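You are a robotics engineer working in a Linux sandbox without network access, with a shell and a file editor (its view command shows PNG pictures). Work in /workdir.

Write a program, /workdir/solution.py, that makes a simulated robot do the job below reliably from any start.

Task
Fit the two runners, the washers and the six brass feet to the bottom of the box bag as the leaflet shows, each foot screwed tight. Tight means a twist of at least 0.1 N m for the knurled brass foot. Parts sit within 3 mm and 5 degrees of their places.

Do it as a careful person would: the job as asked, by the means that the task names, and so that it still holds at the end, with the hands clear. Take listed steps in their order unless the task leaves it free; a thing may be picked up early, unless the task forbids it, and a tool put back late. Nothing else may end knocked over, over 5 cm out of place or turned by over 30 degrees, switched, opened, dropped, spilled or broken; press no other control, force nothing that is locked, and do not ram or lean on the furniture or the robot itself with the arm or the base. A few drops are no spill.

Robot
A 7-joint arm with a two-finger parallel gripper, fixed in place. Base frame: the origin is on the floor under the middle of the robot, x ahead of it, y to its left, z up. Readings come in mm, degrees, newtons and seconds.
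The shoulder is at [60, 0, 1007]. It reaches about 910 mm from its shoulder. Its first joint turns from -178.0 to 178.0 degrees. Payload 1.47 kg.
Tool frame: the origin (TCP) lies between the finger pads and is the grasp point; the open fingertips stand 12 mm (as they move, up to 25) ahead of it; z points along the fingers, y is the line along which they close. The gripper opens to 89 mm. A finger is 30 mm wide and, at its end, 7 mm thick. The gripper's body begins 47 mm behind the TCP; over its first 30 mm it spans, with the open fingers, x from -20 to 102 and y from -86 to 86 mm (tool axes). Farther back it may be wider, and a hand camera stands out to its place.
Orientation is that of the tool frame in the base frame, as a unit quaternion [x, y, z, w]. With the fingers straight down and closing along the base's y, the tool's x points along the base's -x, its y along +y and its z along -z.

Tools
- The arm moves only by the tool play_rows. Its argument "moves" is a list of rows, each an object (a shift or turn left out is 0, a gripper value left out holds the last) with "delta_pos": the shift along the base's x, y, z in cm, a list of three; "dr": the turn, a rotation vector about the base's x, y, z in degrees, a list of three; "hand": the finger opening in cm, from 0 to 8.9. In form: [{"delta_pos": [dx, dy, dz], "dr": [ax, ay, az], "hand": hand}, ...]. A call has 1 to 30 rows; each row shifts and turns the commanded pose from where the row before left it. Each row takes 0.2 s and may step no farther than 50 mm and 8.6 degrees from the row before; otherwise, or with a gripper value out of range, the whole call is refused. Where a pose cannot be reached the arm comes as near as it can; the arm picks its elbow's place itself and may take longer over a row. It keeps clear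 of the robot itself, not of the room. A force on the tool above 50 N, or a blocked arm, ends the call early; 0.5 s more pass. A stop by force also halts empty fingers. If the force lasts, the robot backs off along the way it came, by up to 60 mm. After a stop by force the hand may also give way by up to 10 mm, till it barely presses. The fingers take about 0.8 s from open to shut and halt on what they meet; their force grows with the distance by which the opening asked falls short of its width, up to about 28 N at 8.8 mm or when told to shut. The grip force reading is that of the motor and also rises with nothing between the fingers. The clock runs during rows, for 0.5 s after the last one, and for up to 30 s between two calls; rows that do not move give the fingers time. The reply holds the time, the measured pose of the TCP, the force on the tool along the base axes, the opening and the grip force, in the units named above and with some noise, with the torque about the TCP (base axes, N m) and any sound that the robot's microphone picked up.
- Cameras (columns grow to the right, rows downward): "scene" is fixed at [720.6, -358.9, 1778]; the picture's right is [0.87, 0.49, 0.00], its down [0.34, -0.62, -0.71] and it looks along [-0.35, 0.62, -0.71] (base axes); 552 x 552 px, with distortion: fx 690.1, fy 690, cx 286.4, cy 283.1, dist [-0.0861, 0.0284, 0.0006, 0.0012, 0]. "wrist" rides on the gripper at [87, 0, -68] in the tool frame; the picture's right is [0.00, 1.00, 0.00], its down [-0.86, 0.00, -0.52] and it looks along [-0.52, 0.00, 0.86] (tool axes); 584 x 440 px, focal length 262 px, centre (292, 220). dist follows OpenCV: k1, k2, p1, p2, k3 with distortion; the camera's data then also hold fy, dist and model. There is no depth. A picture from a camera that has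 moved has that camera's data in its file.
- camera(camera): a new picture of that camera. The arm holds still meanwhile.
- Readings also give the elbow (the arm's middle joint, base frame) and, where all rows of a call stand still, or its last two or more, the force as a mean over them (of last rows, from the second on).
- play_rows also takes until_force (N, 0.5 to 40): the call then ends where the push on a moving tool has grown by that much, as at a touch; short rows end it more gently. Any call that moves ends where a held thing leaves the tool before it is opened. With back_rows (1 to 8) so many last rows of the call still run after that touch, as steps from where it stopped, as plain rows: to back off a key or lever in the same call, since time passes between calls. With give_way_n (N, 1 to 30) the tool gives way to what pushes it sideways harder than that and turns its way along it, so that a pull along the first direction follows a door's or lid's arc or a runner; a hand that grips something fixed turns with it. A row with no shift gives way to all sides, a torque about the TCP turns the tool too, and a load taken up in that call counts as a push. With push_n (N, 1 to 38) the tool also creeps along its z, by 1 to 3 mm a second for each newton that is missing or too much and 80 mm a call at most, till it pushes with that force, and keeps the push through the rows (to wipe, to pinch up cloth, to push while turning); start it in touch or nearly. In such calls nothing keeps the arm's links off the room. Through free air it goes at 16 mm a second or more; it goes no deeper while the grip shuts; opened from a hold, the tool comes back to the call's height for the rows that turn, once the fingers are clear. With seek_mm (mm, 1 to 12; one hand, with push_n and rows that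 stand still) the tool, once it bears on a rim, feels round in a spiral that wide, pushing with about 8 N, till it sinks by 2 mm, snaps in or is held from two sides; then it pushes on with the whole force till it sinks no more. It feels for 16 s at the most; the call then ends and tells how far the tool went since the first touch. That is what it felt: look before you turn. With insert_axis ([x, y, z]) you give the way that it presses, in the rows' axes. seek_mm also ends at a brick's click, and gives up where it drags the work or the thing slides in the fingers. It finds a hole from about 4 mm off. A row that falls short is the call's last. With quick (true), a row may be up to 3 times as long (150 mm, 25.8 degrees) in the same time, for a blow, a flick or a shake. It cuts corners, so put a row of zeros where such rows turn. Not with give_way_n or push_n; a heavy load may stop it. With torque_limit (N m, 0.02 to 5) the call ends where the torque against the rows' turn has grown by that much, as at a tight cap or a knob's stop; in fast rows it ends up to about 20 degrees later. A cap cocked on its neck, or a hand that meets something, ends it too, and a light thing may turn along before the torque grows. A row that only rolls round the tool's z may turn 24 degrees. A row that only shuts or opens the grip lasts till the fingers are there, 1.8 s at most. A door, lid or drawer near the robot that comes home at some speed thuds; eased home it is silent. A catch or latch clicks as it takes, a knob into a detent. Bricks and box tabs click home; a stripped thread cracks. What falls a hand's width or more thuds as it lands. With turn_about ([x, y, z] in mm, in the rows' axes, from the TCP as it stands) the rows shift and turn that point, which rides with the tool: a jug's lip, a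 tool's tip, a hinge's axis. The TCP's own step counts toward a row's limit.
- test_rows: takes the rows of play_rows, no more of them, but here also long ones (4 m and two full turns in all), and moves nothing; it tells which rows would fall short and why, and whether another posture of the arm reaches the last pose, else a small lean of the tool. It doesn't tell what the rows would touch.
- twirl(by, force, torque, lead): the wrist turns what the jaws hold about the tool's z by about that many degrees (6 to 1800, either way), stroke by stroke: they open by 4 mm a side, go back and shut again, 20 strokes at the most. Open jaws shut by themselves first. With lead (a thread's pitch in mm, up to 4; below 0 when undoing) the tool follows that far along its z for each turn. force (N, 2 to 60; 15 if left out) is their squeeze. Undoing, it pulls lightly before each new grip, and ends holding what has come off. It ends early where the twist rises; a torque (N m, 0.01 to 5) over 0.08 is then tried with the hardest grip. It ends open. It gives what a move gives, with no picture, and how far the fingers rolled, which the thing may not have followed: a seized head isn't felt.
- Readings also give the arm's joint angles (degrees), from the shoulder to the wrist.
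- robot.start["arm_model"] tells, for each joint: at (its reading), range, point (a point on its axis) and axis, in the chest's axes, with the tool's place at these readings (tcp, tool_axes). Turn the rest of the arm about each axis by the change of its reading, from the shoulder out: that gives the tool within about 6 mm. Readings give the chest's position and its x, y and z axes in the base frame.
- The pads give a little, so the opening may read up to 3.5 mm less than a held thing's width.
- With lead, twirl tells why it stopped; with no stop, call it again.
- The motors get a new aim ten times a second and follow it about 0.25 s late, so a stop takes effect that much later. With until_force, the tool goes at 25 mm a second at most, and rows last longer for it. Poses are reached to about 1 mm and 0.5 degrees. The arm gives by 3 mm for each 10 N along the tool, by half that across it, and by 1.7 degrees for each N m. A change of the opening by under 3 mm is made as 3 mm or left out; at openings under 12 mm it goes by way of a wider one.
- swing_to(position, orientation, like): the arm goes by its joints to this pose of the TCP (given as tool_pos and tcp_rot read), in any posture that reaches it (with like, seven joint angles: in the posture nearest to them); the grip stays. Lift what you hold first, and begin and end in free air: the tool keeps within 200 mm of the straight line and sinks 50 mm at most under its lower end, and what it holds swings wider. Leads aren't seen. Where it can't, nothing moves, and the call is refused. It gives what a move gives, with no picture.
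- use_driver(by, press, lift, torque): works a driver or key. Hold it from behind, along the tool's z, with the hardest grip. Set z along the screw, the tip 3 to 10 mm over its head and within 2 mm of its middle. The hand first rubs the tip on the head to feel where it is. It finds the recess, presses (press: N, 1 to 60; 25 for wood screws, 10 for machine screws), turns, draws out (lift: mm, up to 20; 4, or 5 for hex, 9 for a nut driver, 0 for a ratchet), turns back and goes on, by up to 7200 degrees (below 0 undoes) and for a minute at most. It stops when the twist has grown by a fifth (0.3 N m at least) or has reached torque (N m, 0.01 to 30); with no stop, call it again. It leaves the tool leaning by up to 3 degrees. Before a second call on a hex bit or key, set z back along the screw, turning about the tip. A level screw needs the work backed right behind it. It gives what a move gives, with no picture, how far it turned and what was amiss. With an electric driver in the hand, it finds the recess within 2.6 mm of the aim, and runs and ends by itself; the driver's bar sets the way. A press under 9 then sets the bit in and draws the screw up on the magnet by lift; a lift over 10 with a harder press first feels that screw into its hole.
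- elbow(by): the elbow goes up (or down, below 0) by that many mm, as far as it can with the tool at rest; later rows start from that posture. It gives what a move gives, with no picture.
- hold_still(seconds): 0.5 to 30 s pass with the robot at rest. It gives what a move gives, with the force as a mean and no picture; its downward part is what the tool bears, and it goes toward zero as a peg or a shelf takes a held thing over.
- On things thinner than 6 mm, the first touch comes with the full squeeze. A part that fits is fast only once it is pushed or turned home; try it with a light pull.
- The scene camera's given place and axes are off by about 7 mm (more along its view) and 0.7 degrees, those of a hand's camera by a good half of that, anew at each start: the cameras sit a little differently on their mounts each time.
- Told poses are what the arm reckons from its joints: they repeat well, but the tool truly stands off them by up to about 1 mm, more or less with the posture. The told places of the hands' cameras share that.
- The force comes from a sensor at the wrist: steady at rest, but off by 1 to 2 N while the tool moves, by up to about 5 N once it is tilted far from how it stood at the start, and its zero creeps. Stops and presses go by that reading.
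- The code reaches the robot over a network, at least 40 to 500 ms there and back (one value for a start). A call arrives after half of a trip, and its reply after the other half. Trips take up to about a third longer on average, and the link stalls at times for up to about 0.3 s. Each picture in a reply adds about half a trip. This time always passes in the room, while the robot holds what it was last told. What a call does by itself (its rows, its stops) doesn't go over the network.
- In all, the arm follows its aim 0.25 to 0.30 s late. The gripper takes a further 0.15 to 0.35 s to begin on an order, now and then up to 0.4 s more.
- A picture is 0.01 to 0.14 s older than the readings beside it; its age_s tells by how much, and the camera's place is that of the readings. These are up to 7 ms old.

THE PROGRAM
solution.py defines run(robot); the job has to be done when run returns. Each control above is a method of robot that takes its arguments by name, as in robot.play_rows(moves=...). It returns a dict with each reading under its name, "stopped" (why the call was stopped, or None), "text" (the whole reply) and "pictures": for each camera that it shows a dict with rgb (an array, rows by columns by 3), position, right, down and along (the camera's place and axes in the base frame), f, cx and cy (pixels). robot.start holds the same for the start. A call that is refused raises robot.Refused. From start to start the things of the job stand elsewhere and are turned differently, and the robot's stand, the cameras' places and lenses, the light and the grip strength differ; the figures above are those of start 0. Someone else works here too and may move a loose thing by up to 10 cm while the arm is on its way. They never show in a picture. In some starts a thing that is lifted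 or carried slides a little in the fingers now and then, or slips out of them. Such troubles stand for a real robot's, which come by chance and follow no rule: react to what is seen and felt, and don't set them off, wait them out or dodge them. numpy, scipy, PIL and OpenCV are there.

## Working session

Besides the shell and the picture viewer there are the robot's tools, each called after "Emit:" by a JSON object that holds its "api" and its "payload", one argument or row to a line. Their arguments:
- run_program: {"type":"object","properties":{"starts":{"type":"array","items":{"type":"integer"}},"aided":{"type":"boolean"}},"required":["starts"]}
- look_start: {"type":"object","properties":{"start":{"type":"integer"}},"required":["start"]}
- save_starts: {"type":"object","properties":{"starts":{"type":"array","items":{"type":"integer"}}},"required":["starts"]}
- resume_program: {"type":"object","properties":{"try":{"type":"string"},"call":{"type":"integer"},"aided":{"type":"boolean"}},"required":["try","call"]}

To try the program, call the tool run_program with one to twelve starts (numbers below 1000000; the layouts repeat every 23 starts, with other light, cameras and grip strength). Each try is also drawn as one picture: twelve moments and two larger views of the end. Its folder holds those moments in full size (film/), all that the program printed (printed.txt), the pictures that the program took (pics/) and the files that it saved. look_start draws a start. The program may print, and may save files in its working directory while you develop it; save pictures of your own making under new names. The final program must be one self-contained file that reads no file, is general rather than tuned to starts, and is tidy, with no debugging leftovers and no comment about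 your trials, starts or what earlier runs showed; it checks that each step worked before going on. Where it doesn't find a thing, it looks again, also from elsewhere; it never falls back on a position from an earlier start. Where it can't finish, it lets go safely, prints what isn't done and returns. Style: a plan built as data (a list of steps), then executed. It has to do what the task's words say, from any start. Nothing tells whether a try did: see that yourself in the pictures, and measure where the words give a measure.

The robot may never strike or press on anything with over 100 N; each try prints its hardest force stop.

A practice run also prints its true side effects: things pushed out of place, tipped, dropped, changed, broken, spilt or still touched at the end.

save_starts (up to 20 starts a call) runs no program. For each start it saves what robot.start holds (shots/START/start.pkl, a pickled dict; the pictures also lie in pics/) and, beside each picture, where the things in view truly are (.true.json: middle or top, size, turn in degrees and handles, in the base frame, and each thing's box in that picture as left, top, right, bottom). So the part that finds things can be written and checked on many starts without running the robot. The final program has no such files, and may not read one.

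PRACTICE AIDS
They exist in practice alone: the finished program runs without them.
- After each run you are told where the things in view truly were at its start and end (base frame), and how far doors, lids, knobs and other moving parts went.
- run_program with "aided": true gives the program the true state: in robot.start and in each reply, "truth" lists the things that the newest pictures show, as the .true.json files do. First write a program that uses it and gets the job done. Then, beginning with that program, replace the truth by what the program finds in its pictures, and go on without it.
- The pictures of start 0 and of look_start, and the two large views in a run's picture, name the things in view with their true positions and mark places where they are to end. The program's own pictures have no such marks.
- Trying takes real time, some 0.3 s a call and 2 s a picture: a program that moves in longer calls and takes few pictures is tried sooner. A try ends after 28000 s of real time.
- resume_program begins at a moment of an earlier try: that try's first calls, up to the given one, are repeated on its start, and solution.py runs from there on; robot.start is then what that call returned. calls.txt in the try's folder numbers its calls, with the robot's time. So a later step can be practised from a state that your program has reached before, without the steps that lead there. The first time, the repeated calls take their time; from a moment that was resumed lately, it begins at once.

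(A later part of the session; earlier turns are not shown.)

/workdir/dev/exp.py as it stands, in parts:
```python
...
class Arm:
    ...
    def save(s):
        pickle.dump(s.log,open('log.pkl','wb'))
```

```bash
cd /workdir; cat > /tmp/m.py <<'E'
import sys,glob
from PIL import Image, ImageDraw
starts=[84,85,89,93,94]
W,H=584,440
im=Image.new('RGB',(W*3,H*len(starts)))
for r,s in enumerate(starts):
    fs=sorted(glob.glob(f'runs/042_start{s}/pics/*_wrist.png'))[-3:]
    for c,f in enumerate(fs):
        p=Image.open(f).convert('RGB'); ImageDraw.Draw(p).text((4,4),f'{s} {f[-13:]}',fill=(255,255,0)); im.paste(p,(c*W,r*H))
im.save('/tmp/last.png')
E
python3 /tmp/m.py; tail -25 runs/042_start84/calls.txt | cut -c1-170; grep -n "^def \|^class \|    def " solution.py | tail -60
```

```text
501 1808.5 s camera
502 1810.8 s play_rows
503 1811.0 s camera
504 1815.6 s play_rows
505 1816.8 s elbow
506 1818.6 s play_rows
507 1820.7 s play_rows
508 1820.9 s camera
509 1825.7 s play_rows
510 1827.4 s play_rows
511 1829.2 s play_rows
512 1832.8 s play_rows
513 1834.4 s play_rows
514 1834.6 s camera
515 1836.5 s play_rows
516 1839.2 s play_rows
517 1842.8 s play_rows
518 1904.4 s twirl
519 1975.1 s twirl
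520 1996.1 s twirl
521 1998.0 s play_rows
522 1998.3 s camera
523 2000.0 s play_rows
524 2002.9 s play_rows
525 2003.9 s elbow
1231:    def pose(self):
1235:    def width(self):
1239:    def contorted(self):
1244:    def call(self, name, **arguments):
1253:    def act(self, name, **arguments):
1259:    def play(self, rows, **options):
1273:    def follow(self, corners, step=35, **options):
1284:    def move(self, *corners, **options):
1289:    def feel(self, path, force):
1295:    def settle(self):
1299:    def lift_elbow(self):
1304:    def grip(self, opening):
1307:    def swing(self, goal):
1315:    def picture(self, camera="wrist"):
1322:class Job:
1325:    def __init__(self, robot):
1339:    def look(self):
1342:    def rejoin(self):
1350:    def leave(self):
1356:    def go(self, pose):
1363:    def route(self, pose):
1366:    def home(self):
1370:    def straighten(self):
1381:    def enter(self, visit, short):
1389:    def within_reach(self, pose):
1397:    def hover(self, spot):
1404:    def sightings(self):
1411:    def find_bag(self):
1428:    def tour(self, stations):
1437:    def overview(self):
1443:    def get_bearings(self):
1452:    def map(self, views):
1462:    def choose(self, kind):
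1474:    def examine(self, rough):
1482:    def missed(self, part):
1487:    def pick(self, kind):
1528:    def pull_free(self, runner):
1537:    def drag(self, part):
1552:    def last_look(self, part):
1562:    def check_grip(self):
1567:    def let_go(self):
1571:    def set_down(self):
1587:    def seat(self, kind, spot):
1594:    def ready(self, hold, leeway=1.0):
1602:    def bag_shift(self, view, seat):
1618:    def sight_hold(self):
1631:    def line_up(self, seat):
1642:    def lower(self, seat):
1656:    def threaded(self):
1663:    def tighten(self):
1674:    def confirm(self, seat):
1683:    def fetch(self, kind):
1693:    def resume(self, seat):
1710:    def fit(self, kind, spot):
1728:    def withdraw(self):
1735:    def recover(self):
1745:class Step:
1751:def make_plan():
1762:def attempt(job, step):
1774:def run(robot):
```

View /tmp/last.png

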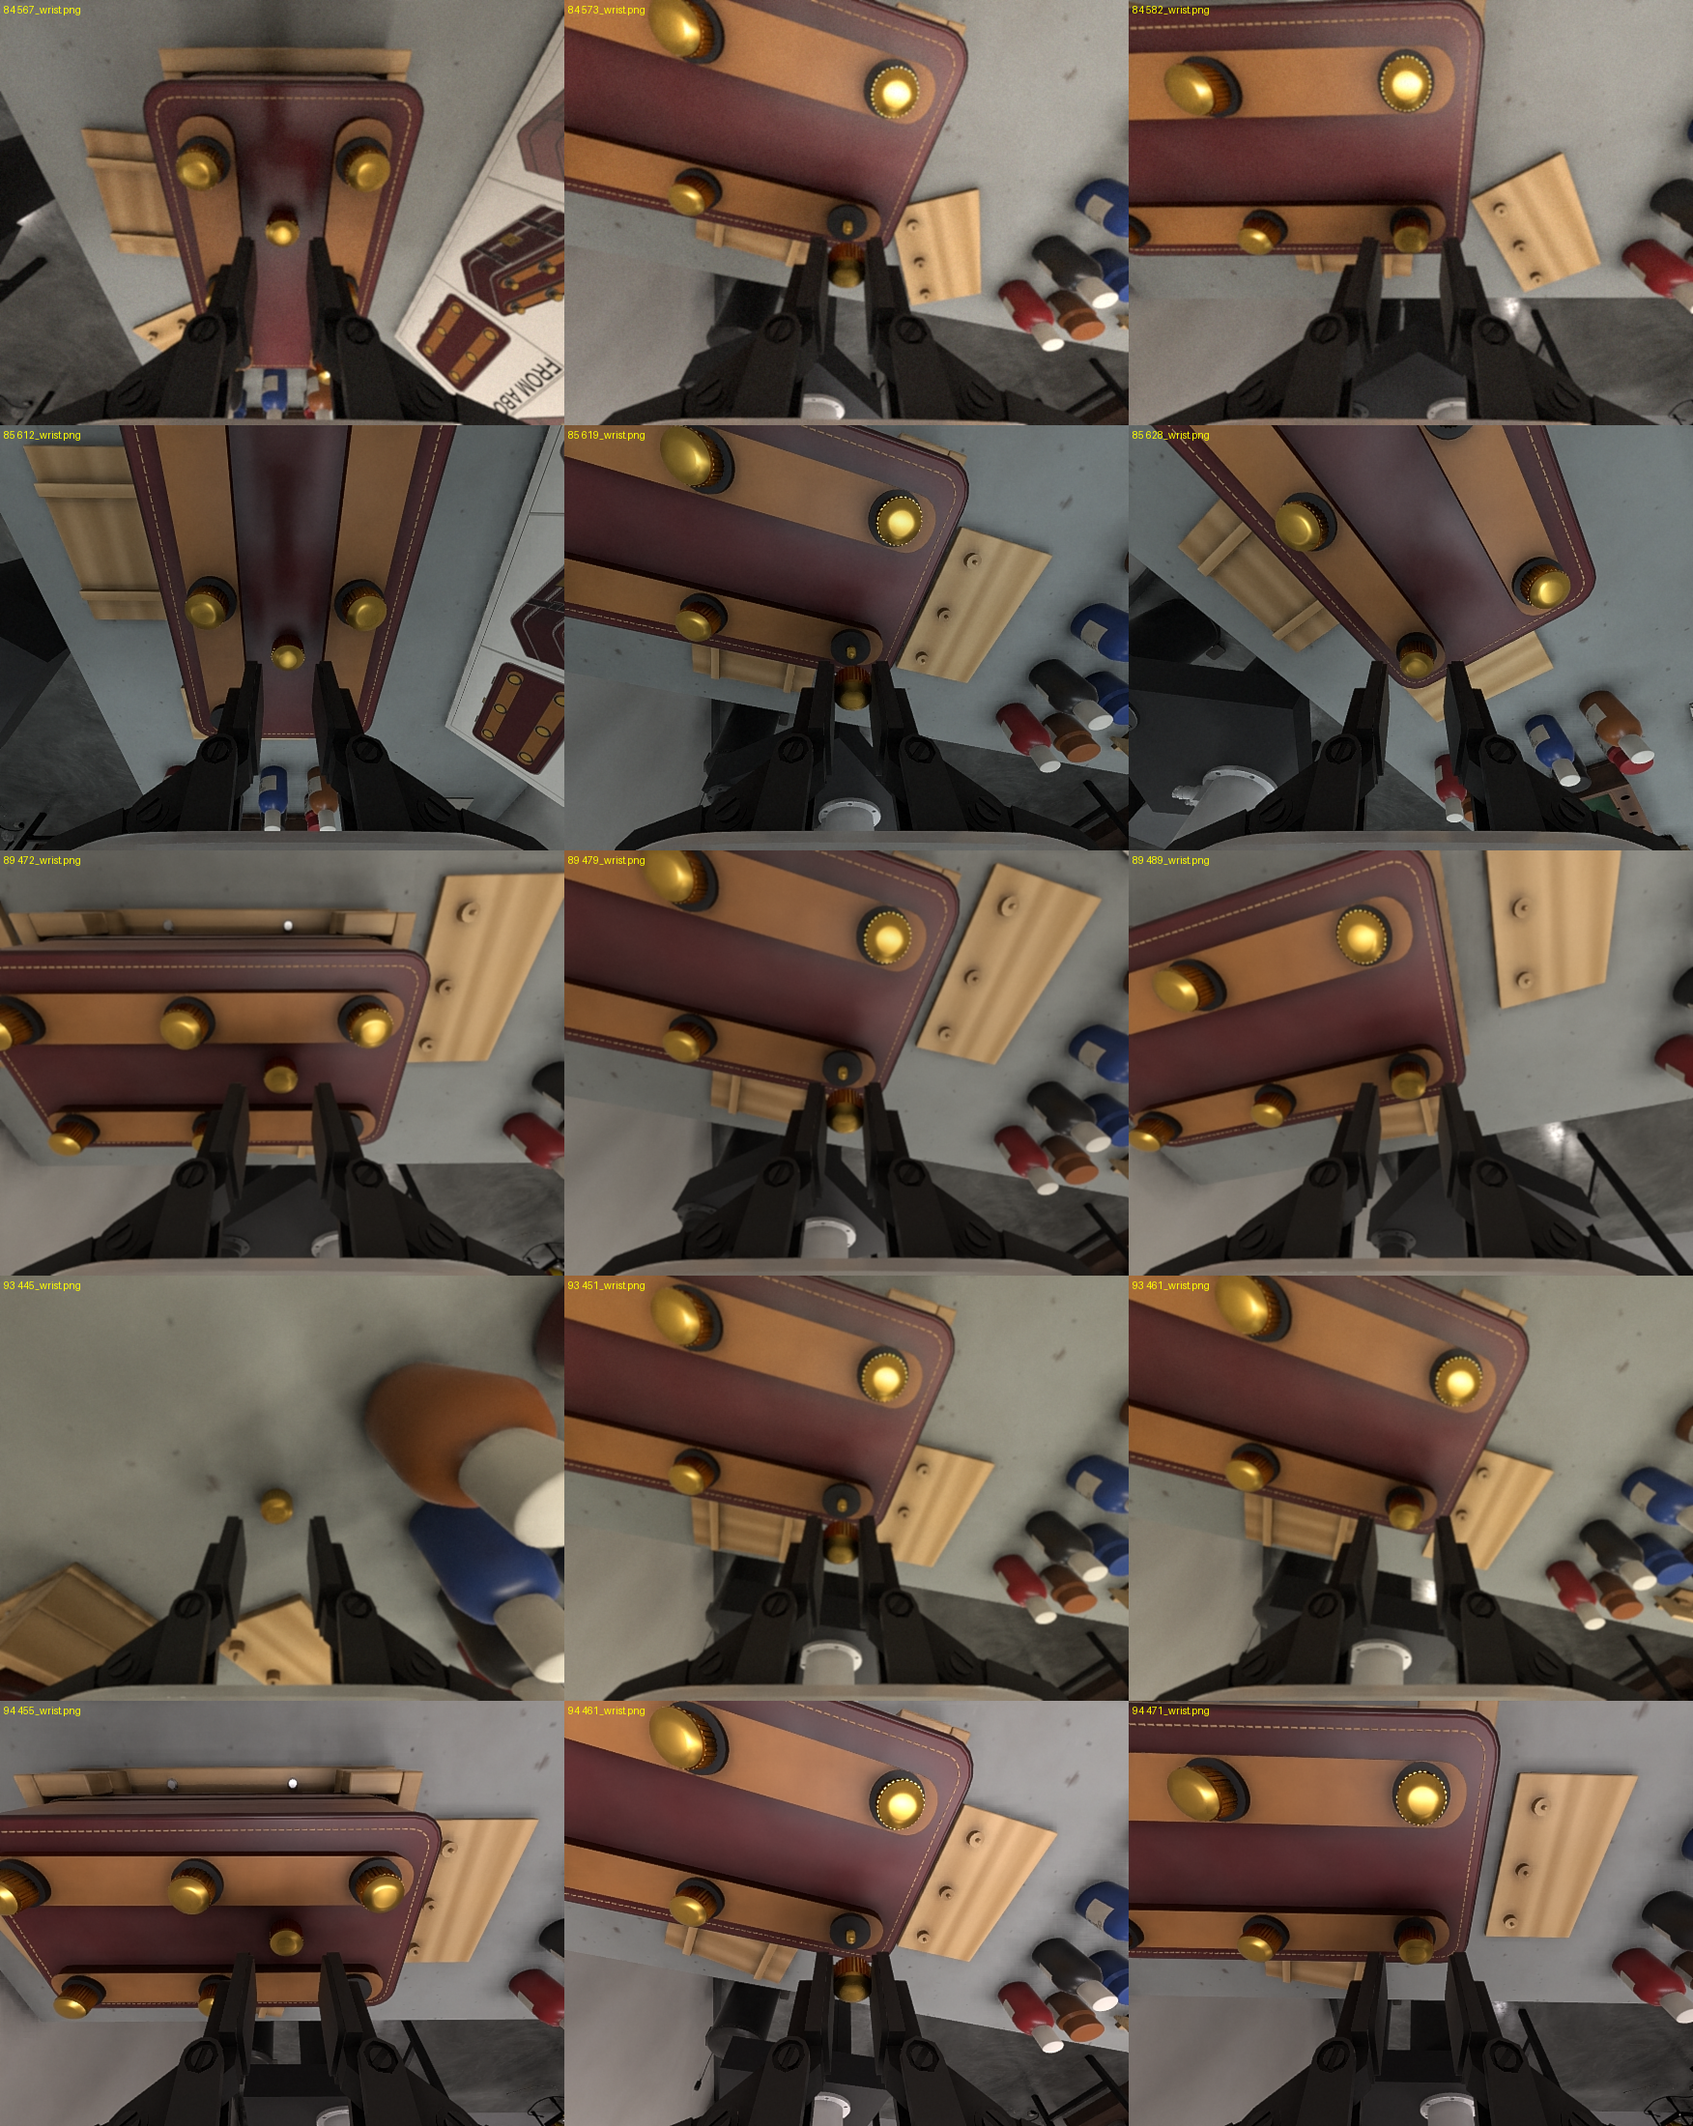

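```bash
cd /workdir; cat > /tmp/m.py <<'E'
import sys,glob
from PIL import Image, ImageDraw
W,H=584,440
im=Image.new('RGB',(W*3,H*4))
for r,s in enumerate([90,92]):
    fs=sorted(glob.glob(f'runs/042_start{s}/pics/*_wrist.png'))
    pick=[fs[i] for i in (-1,-2,-3,-7,-8,-13)]
    for c,f in enumerate(pick):
        p=Image.open(f).convert('RGB'); ImageDraw.Draw(p).text((4,4),f'{s} {f[-13:]}',fill=(255,255,0)); im.paste(p,((c%3)*W,(2*r+c//3)*H))
im.save('/tmp/last2.png')
E
python3 /tmp/m.py; for s in 83 84 85 86 87 88 89 90 91 92 93 94; do echo == $s; cat runs/042_start$s/printed.txt | cut -c1-130; done; sed -n 1650,1781p solution.py
```

```text
== 83
lay the near runner: the arm was stopped: stopped in row 6: the held thing left the tool; the commanded pose is now the measured o
screw on the near right foot: the arm was stopped: stopped in row 5: the held thing left the tool; the commanded pose is now the m
The job is done.
== 84
screw on the far left foot: the foot has moved
screw on the far left foot: the arm was stopped: stopped in row 5: the held thing left the tool; the commanded pose is now the mea
screw on the far middle foot: the arm was stopped: stopped in row 5: the held thing left the tool; the commanded pose is now the m
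The job is done.
== 85
screw on the far left foot: the fingers met something 9 mm above the foot
screw on the far middle foot: the arm was stopped: stopped in row 5: the held thing left the tool; the commanded pose is now the m
screw on the far middle foot: the arm was stopped: stopped in row 4: the held thing left the tool; the commanded pose is now the m
screw on the far middle foot: the foot has slid in the jaws
The job is done.
== 86
screw on the far middle foot: the foot has moved
screw on the far middle foot: the foot does not go on its stud
The job is done.
== 87
screw on the far middle foot: the arm was stopped: stopped in row 5: the held thing left the tool; the commanded pose is now the m
screw on the far right foot: the foot has moved
The job is done.
== 88
screw on the near left foot: the arm was stopped: stopped in row 6: the held thing left the tool; the commanded pose is now the me
screw on the near middle foot: the arm was stopped: stopped in row 4: the held thing left the tool; the commanded pose is now the 
The job is done.
== 89
The job is done.
== 90
screw on the far right foot: the foot does not go on its stud
The job is done.
== 91
The job is done.
== 92
The job is done.
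== 93
The job is done.
== 94
The job is done.
        self.check_grip()
        if self.rejoin() > (3.5 if kind is RUNNER else entry - 0.8):
            raise Setback(f"the {kind.name} does not go on its stud")
        if kind is WASHER and not self.threaded():
            raise Setback("the stud does not show through the washer")

    def threaded(self):
        """Whether the stud's tip is seen in the middle of the held washer."""
        view, middle = self.look(), self.hold.part(self.arm.pose).place
        tip = np.r_[middle[:2], self.top + STUD_LENGTH]
        return (view.lookup(view.brass > 0.2, tip + lathe((1.5, -2))).any()
                and view.lookup(view.black, middle + lathe((8, WASHER.height / 2))).mean() > 0.7)

    def tighten(self):
        """Screw down the foot that is between the jaws."""
        self.hold = None
        for _ in range(4):
            stopped = self.arm.act("twirl", by=1800, lead=THREAD_PITCH, torque=TORQUE)
            if stopped and "torque" in stopped:
                return
            if stopped:
                raise Setback(f"the foot was not screwed on: {stopped}")
        raise Setback("the foot does not get tight")

    def confirm(self, seat):
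        """Rise a little and see that the part sits where it belongs."""
        risen = self.rejoin()
        self.arm.move(*self.visit.path(risen, risen + 25))
        outline = replace(seat, kind=replace(seat.kind, marks=seat.kind.marks[:1]))
        fit, error, _ = adjust(outline, [self.look()], 3 * np.eye(3)[:2], slacks=(8, 1))
        if error > 1.2 or norm(fit.place - seat.place) > 2.5:
            raise Setback(f"the {seat.kind.name} does not sit in its place")

    def fetch(self, kind):
        """Get a part into the jaws so that it can go on a stud, by way of the bag if need be."""
        for _ in range(5):
            if not self.hold:
                self.pick(kind)
            if self.ready(self.hold):
                return
            self.set_down()
        raise Setback(f"the {kind.name} cannot be taken squarely")

    def resume(self, seat):
        """After a setback at a seat, look what is there. Returns whether the part is in place."""
        part = self.examine(seat)
        if not part or norm((part.place - seat.place)[:2]) > 2.5:
            return False
        if seat.kind is not FOOT:
            return abs(part.place[2] - seat.place[2]) < 2 and part.tilt < 4
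        if part.tilt > 20:
            return False
        square = Hold(FOOT, UP * (FINGER_TIP + FOOT.side[0] + FOOT.tips), 0)
        self.enter(self.planner.fitting(square, part), 20)
        if self.arm.feel(self.visit.path(20, 0, 2), 5) > 3:
            raise Setback("the fingers do not get round the foot on its stud")
        self.tighten()
        self.confirm(seat)
        return True

    def fit(self, kind, spot):
        seat = self.seat(kind, spot)
        if not (self.unchecked and self.resume(seat)):
            self.unchecked = False
            self.fetch(kind)
            self.lower(seat)
            stock, self.stock, self.unchecked = self.stock, None, True
            if kind is FOOT:
                self.tighten()
            else:
                self.let_go()
            self.confirm(seat)
            self.stock = stock
        self.leave()
        self.unchecked = False
        self.fitted.append(seat)
        self.planner.terrain.put(seat)

    def withdraw(self):
        """Set down whatever is still held and take the hand clear."""
        if self.hold:
            self.set_down()
        if self.planner:
            self.go(self.home())

    def recover(self):
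        """Free the fingers unless they hold a part, and come up if the hand is low down."""
        if self.hold and abs(self.arm.width - self.hold.kind.width) > 4:
            self.hold = None
        if not self.hold and (self.arm.width < 10 or self.arm.reading["finger_force"] > 10):
            self.arm.grip(np.clip(self.arm.width + GAP, FOOT.width + GAP, WIDE_OPEN))
        self.leave()


@dataclass(frozen=True)
class Step:
    title: str
    action: object
    arguments: tuple = ()


def make_plan():
    rows = dict(zip(("far", "near"), STUD_ROWS))
    columns = dict(zip(("left", "middle", "right"), STUD_COLUMNS))
    plan = [Step("find the bag and the parts", Job.get_bearings)]
    plan += [Step(f"lay the {row} runner", Job.fit, (RUNNER, (rows[row], 0))) for row in rows]
    for kind, verb in ((WASHER, "put on"), (FOOT, "screw on")):
        plan += [Step(f"{verb} the {row} {column} {kind.name}", Job.fit, (kind, (rows[row], columns[column])))
                 for row, column in product(rows, columns)]
    return plan


def attempt(job, step):
    """Carry out a step, trying again after setbacks and fits that break down. Returns whether it was done."""
    for _ in range(TRIES):
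        try:
            job.recover()
            step.action(job, *step.arguments)
            return True
        except (Setback, ValueError) as setback:
            print(f"{step.title}: {setback}")
    return False


def run(robot):
    job, plan = Job(robot), make_plan()
    while plan and attempt(job, plan[0]):
        plan.pop(0)
    last = Step("withdraw the hand", Job.withdraw)
    if not attempt(job, last):
        plan.append(last)
    print("Not done: " + "; ".join(step.title for step in plan) if plan else "The job is done.")
```

View /tmp/last2.png

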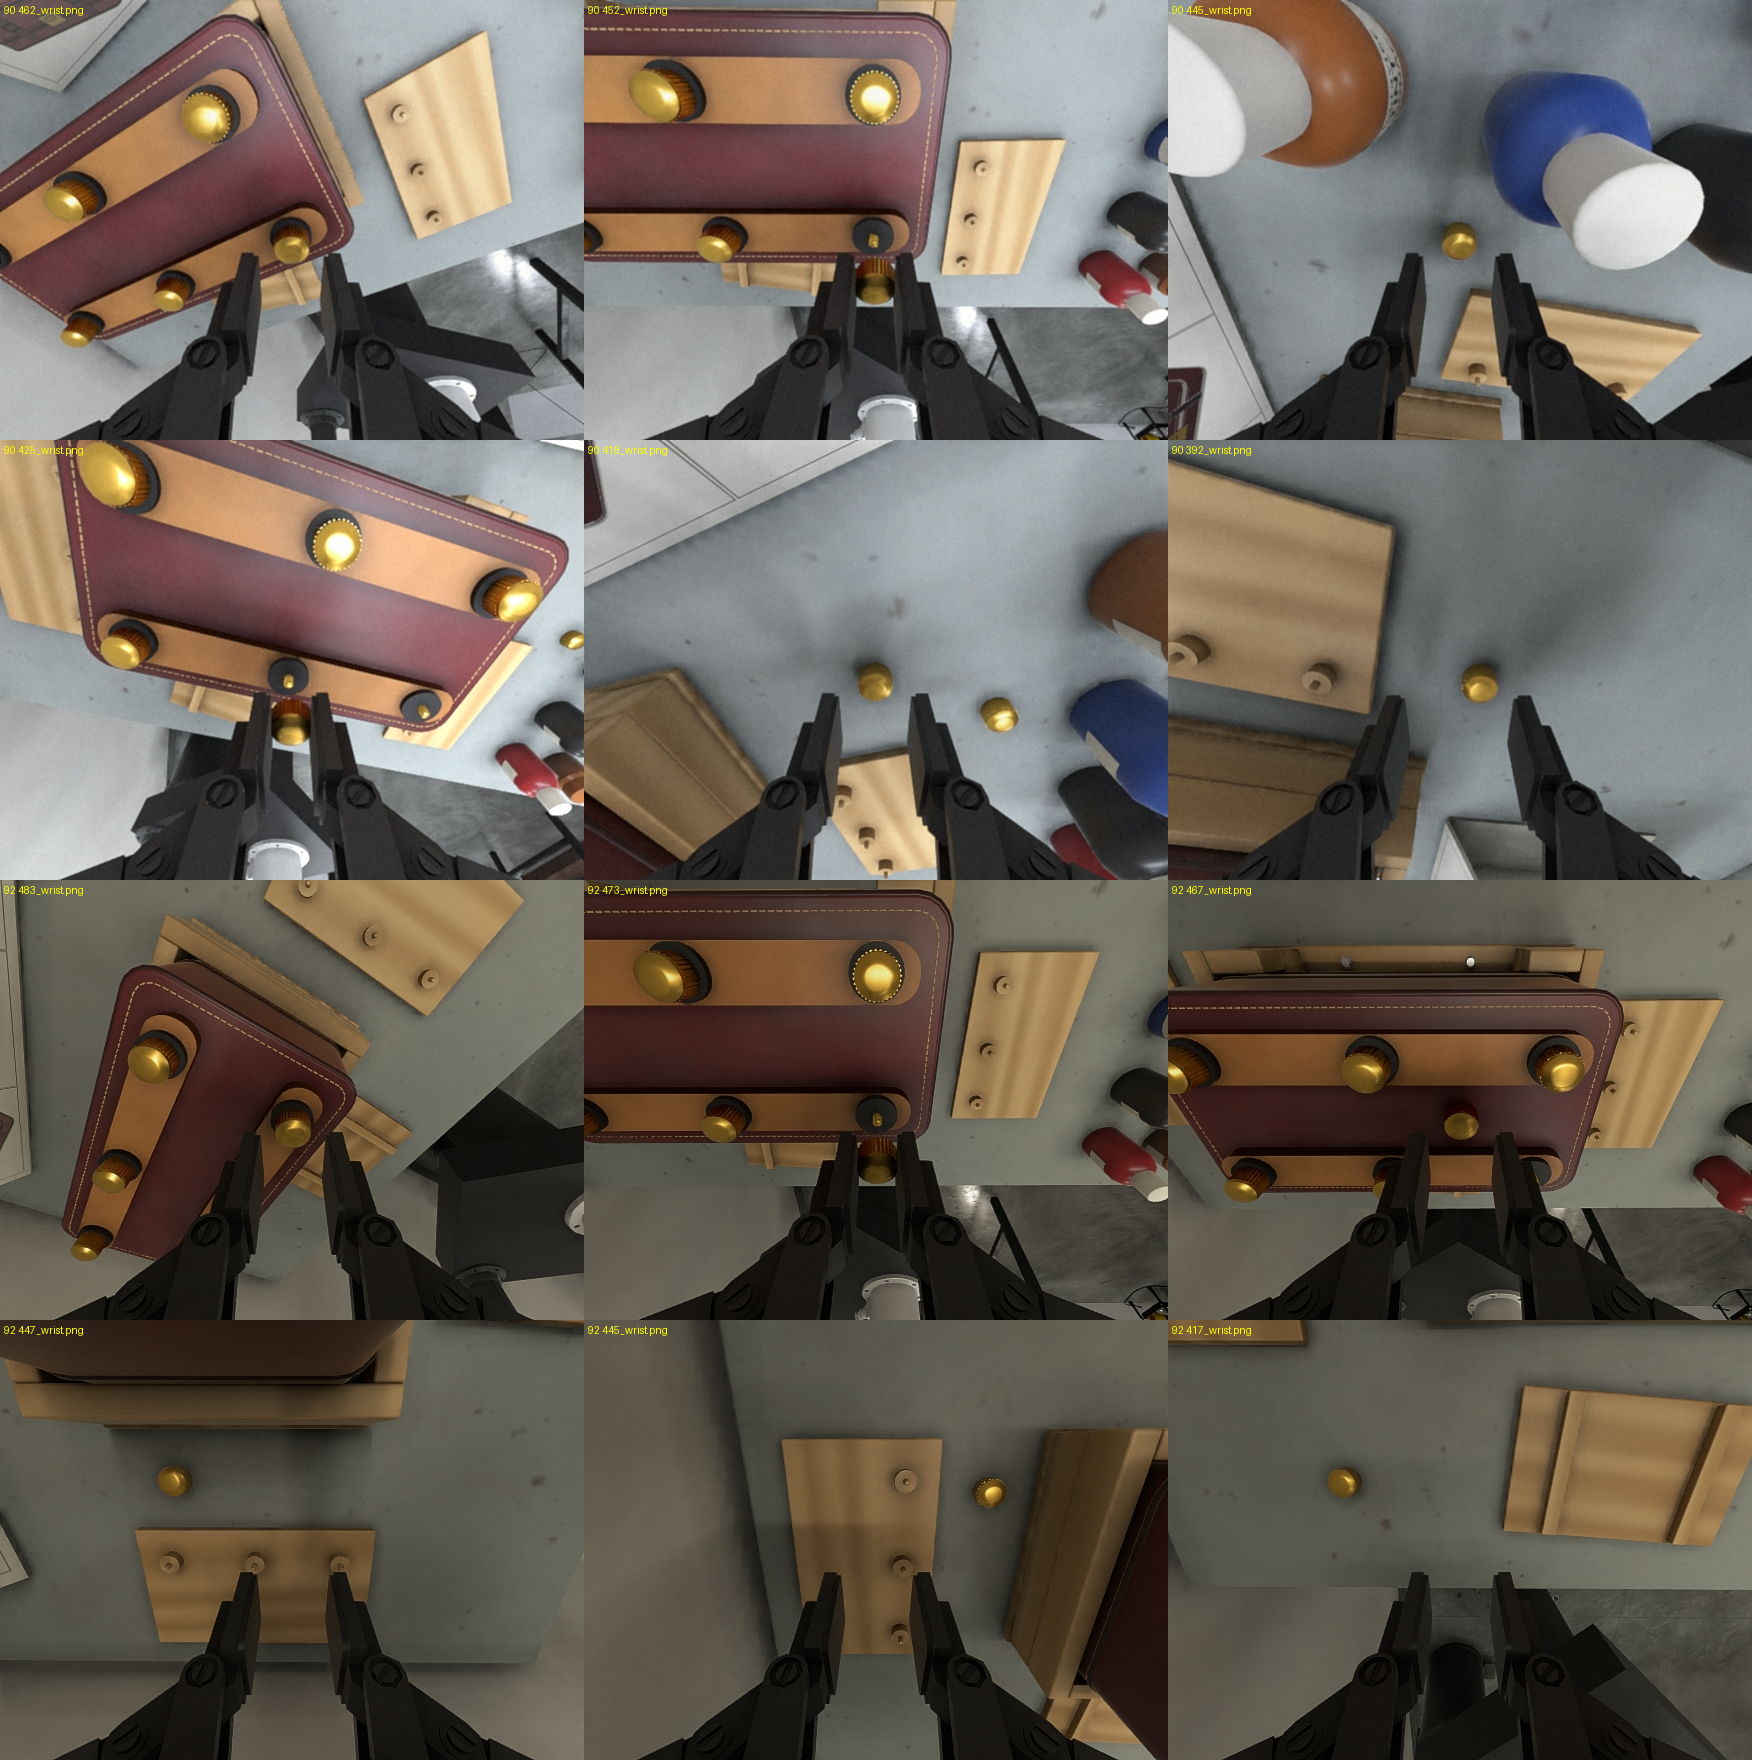

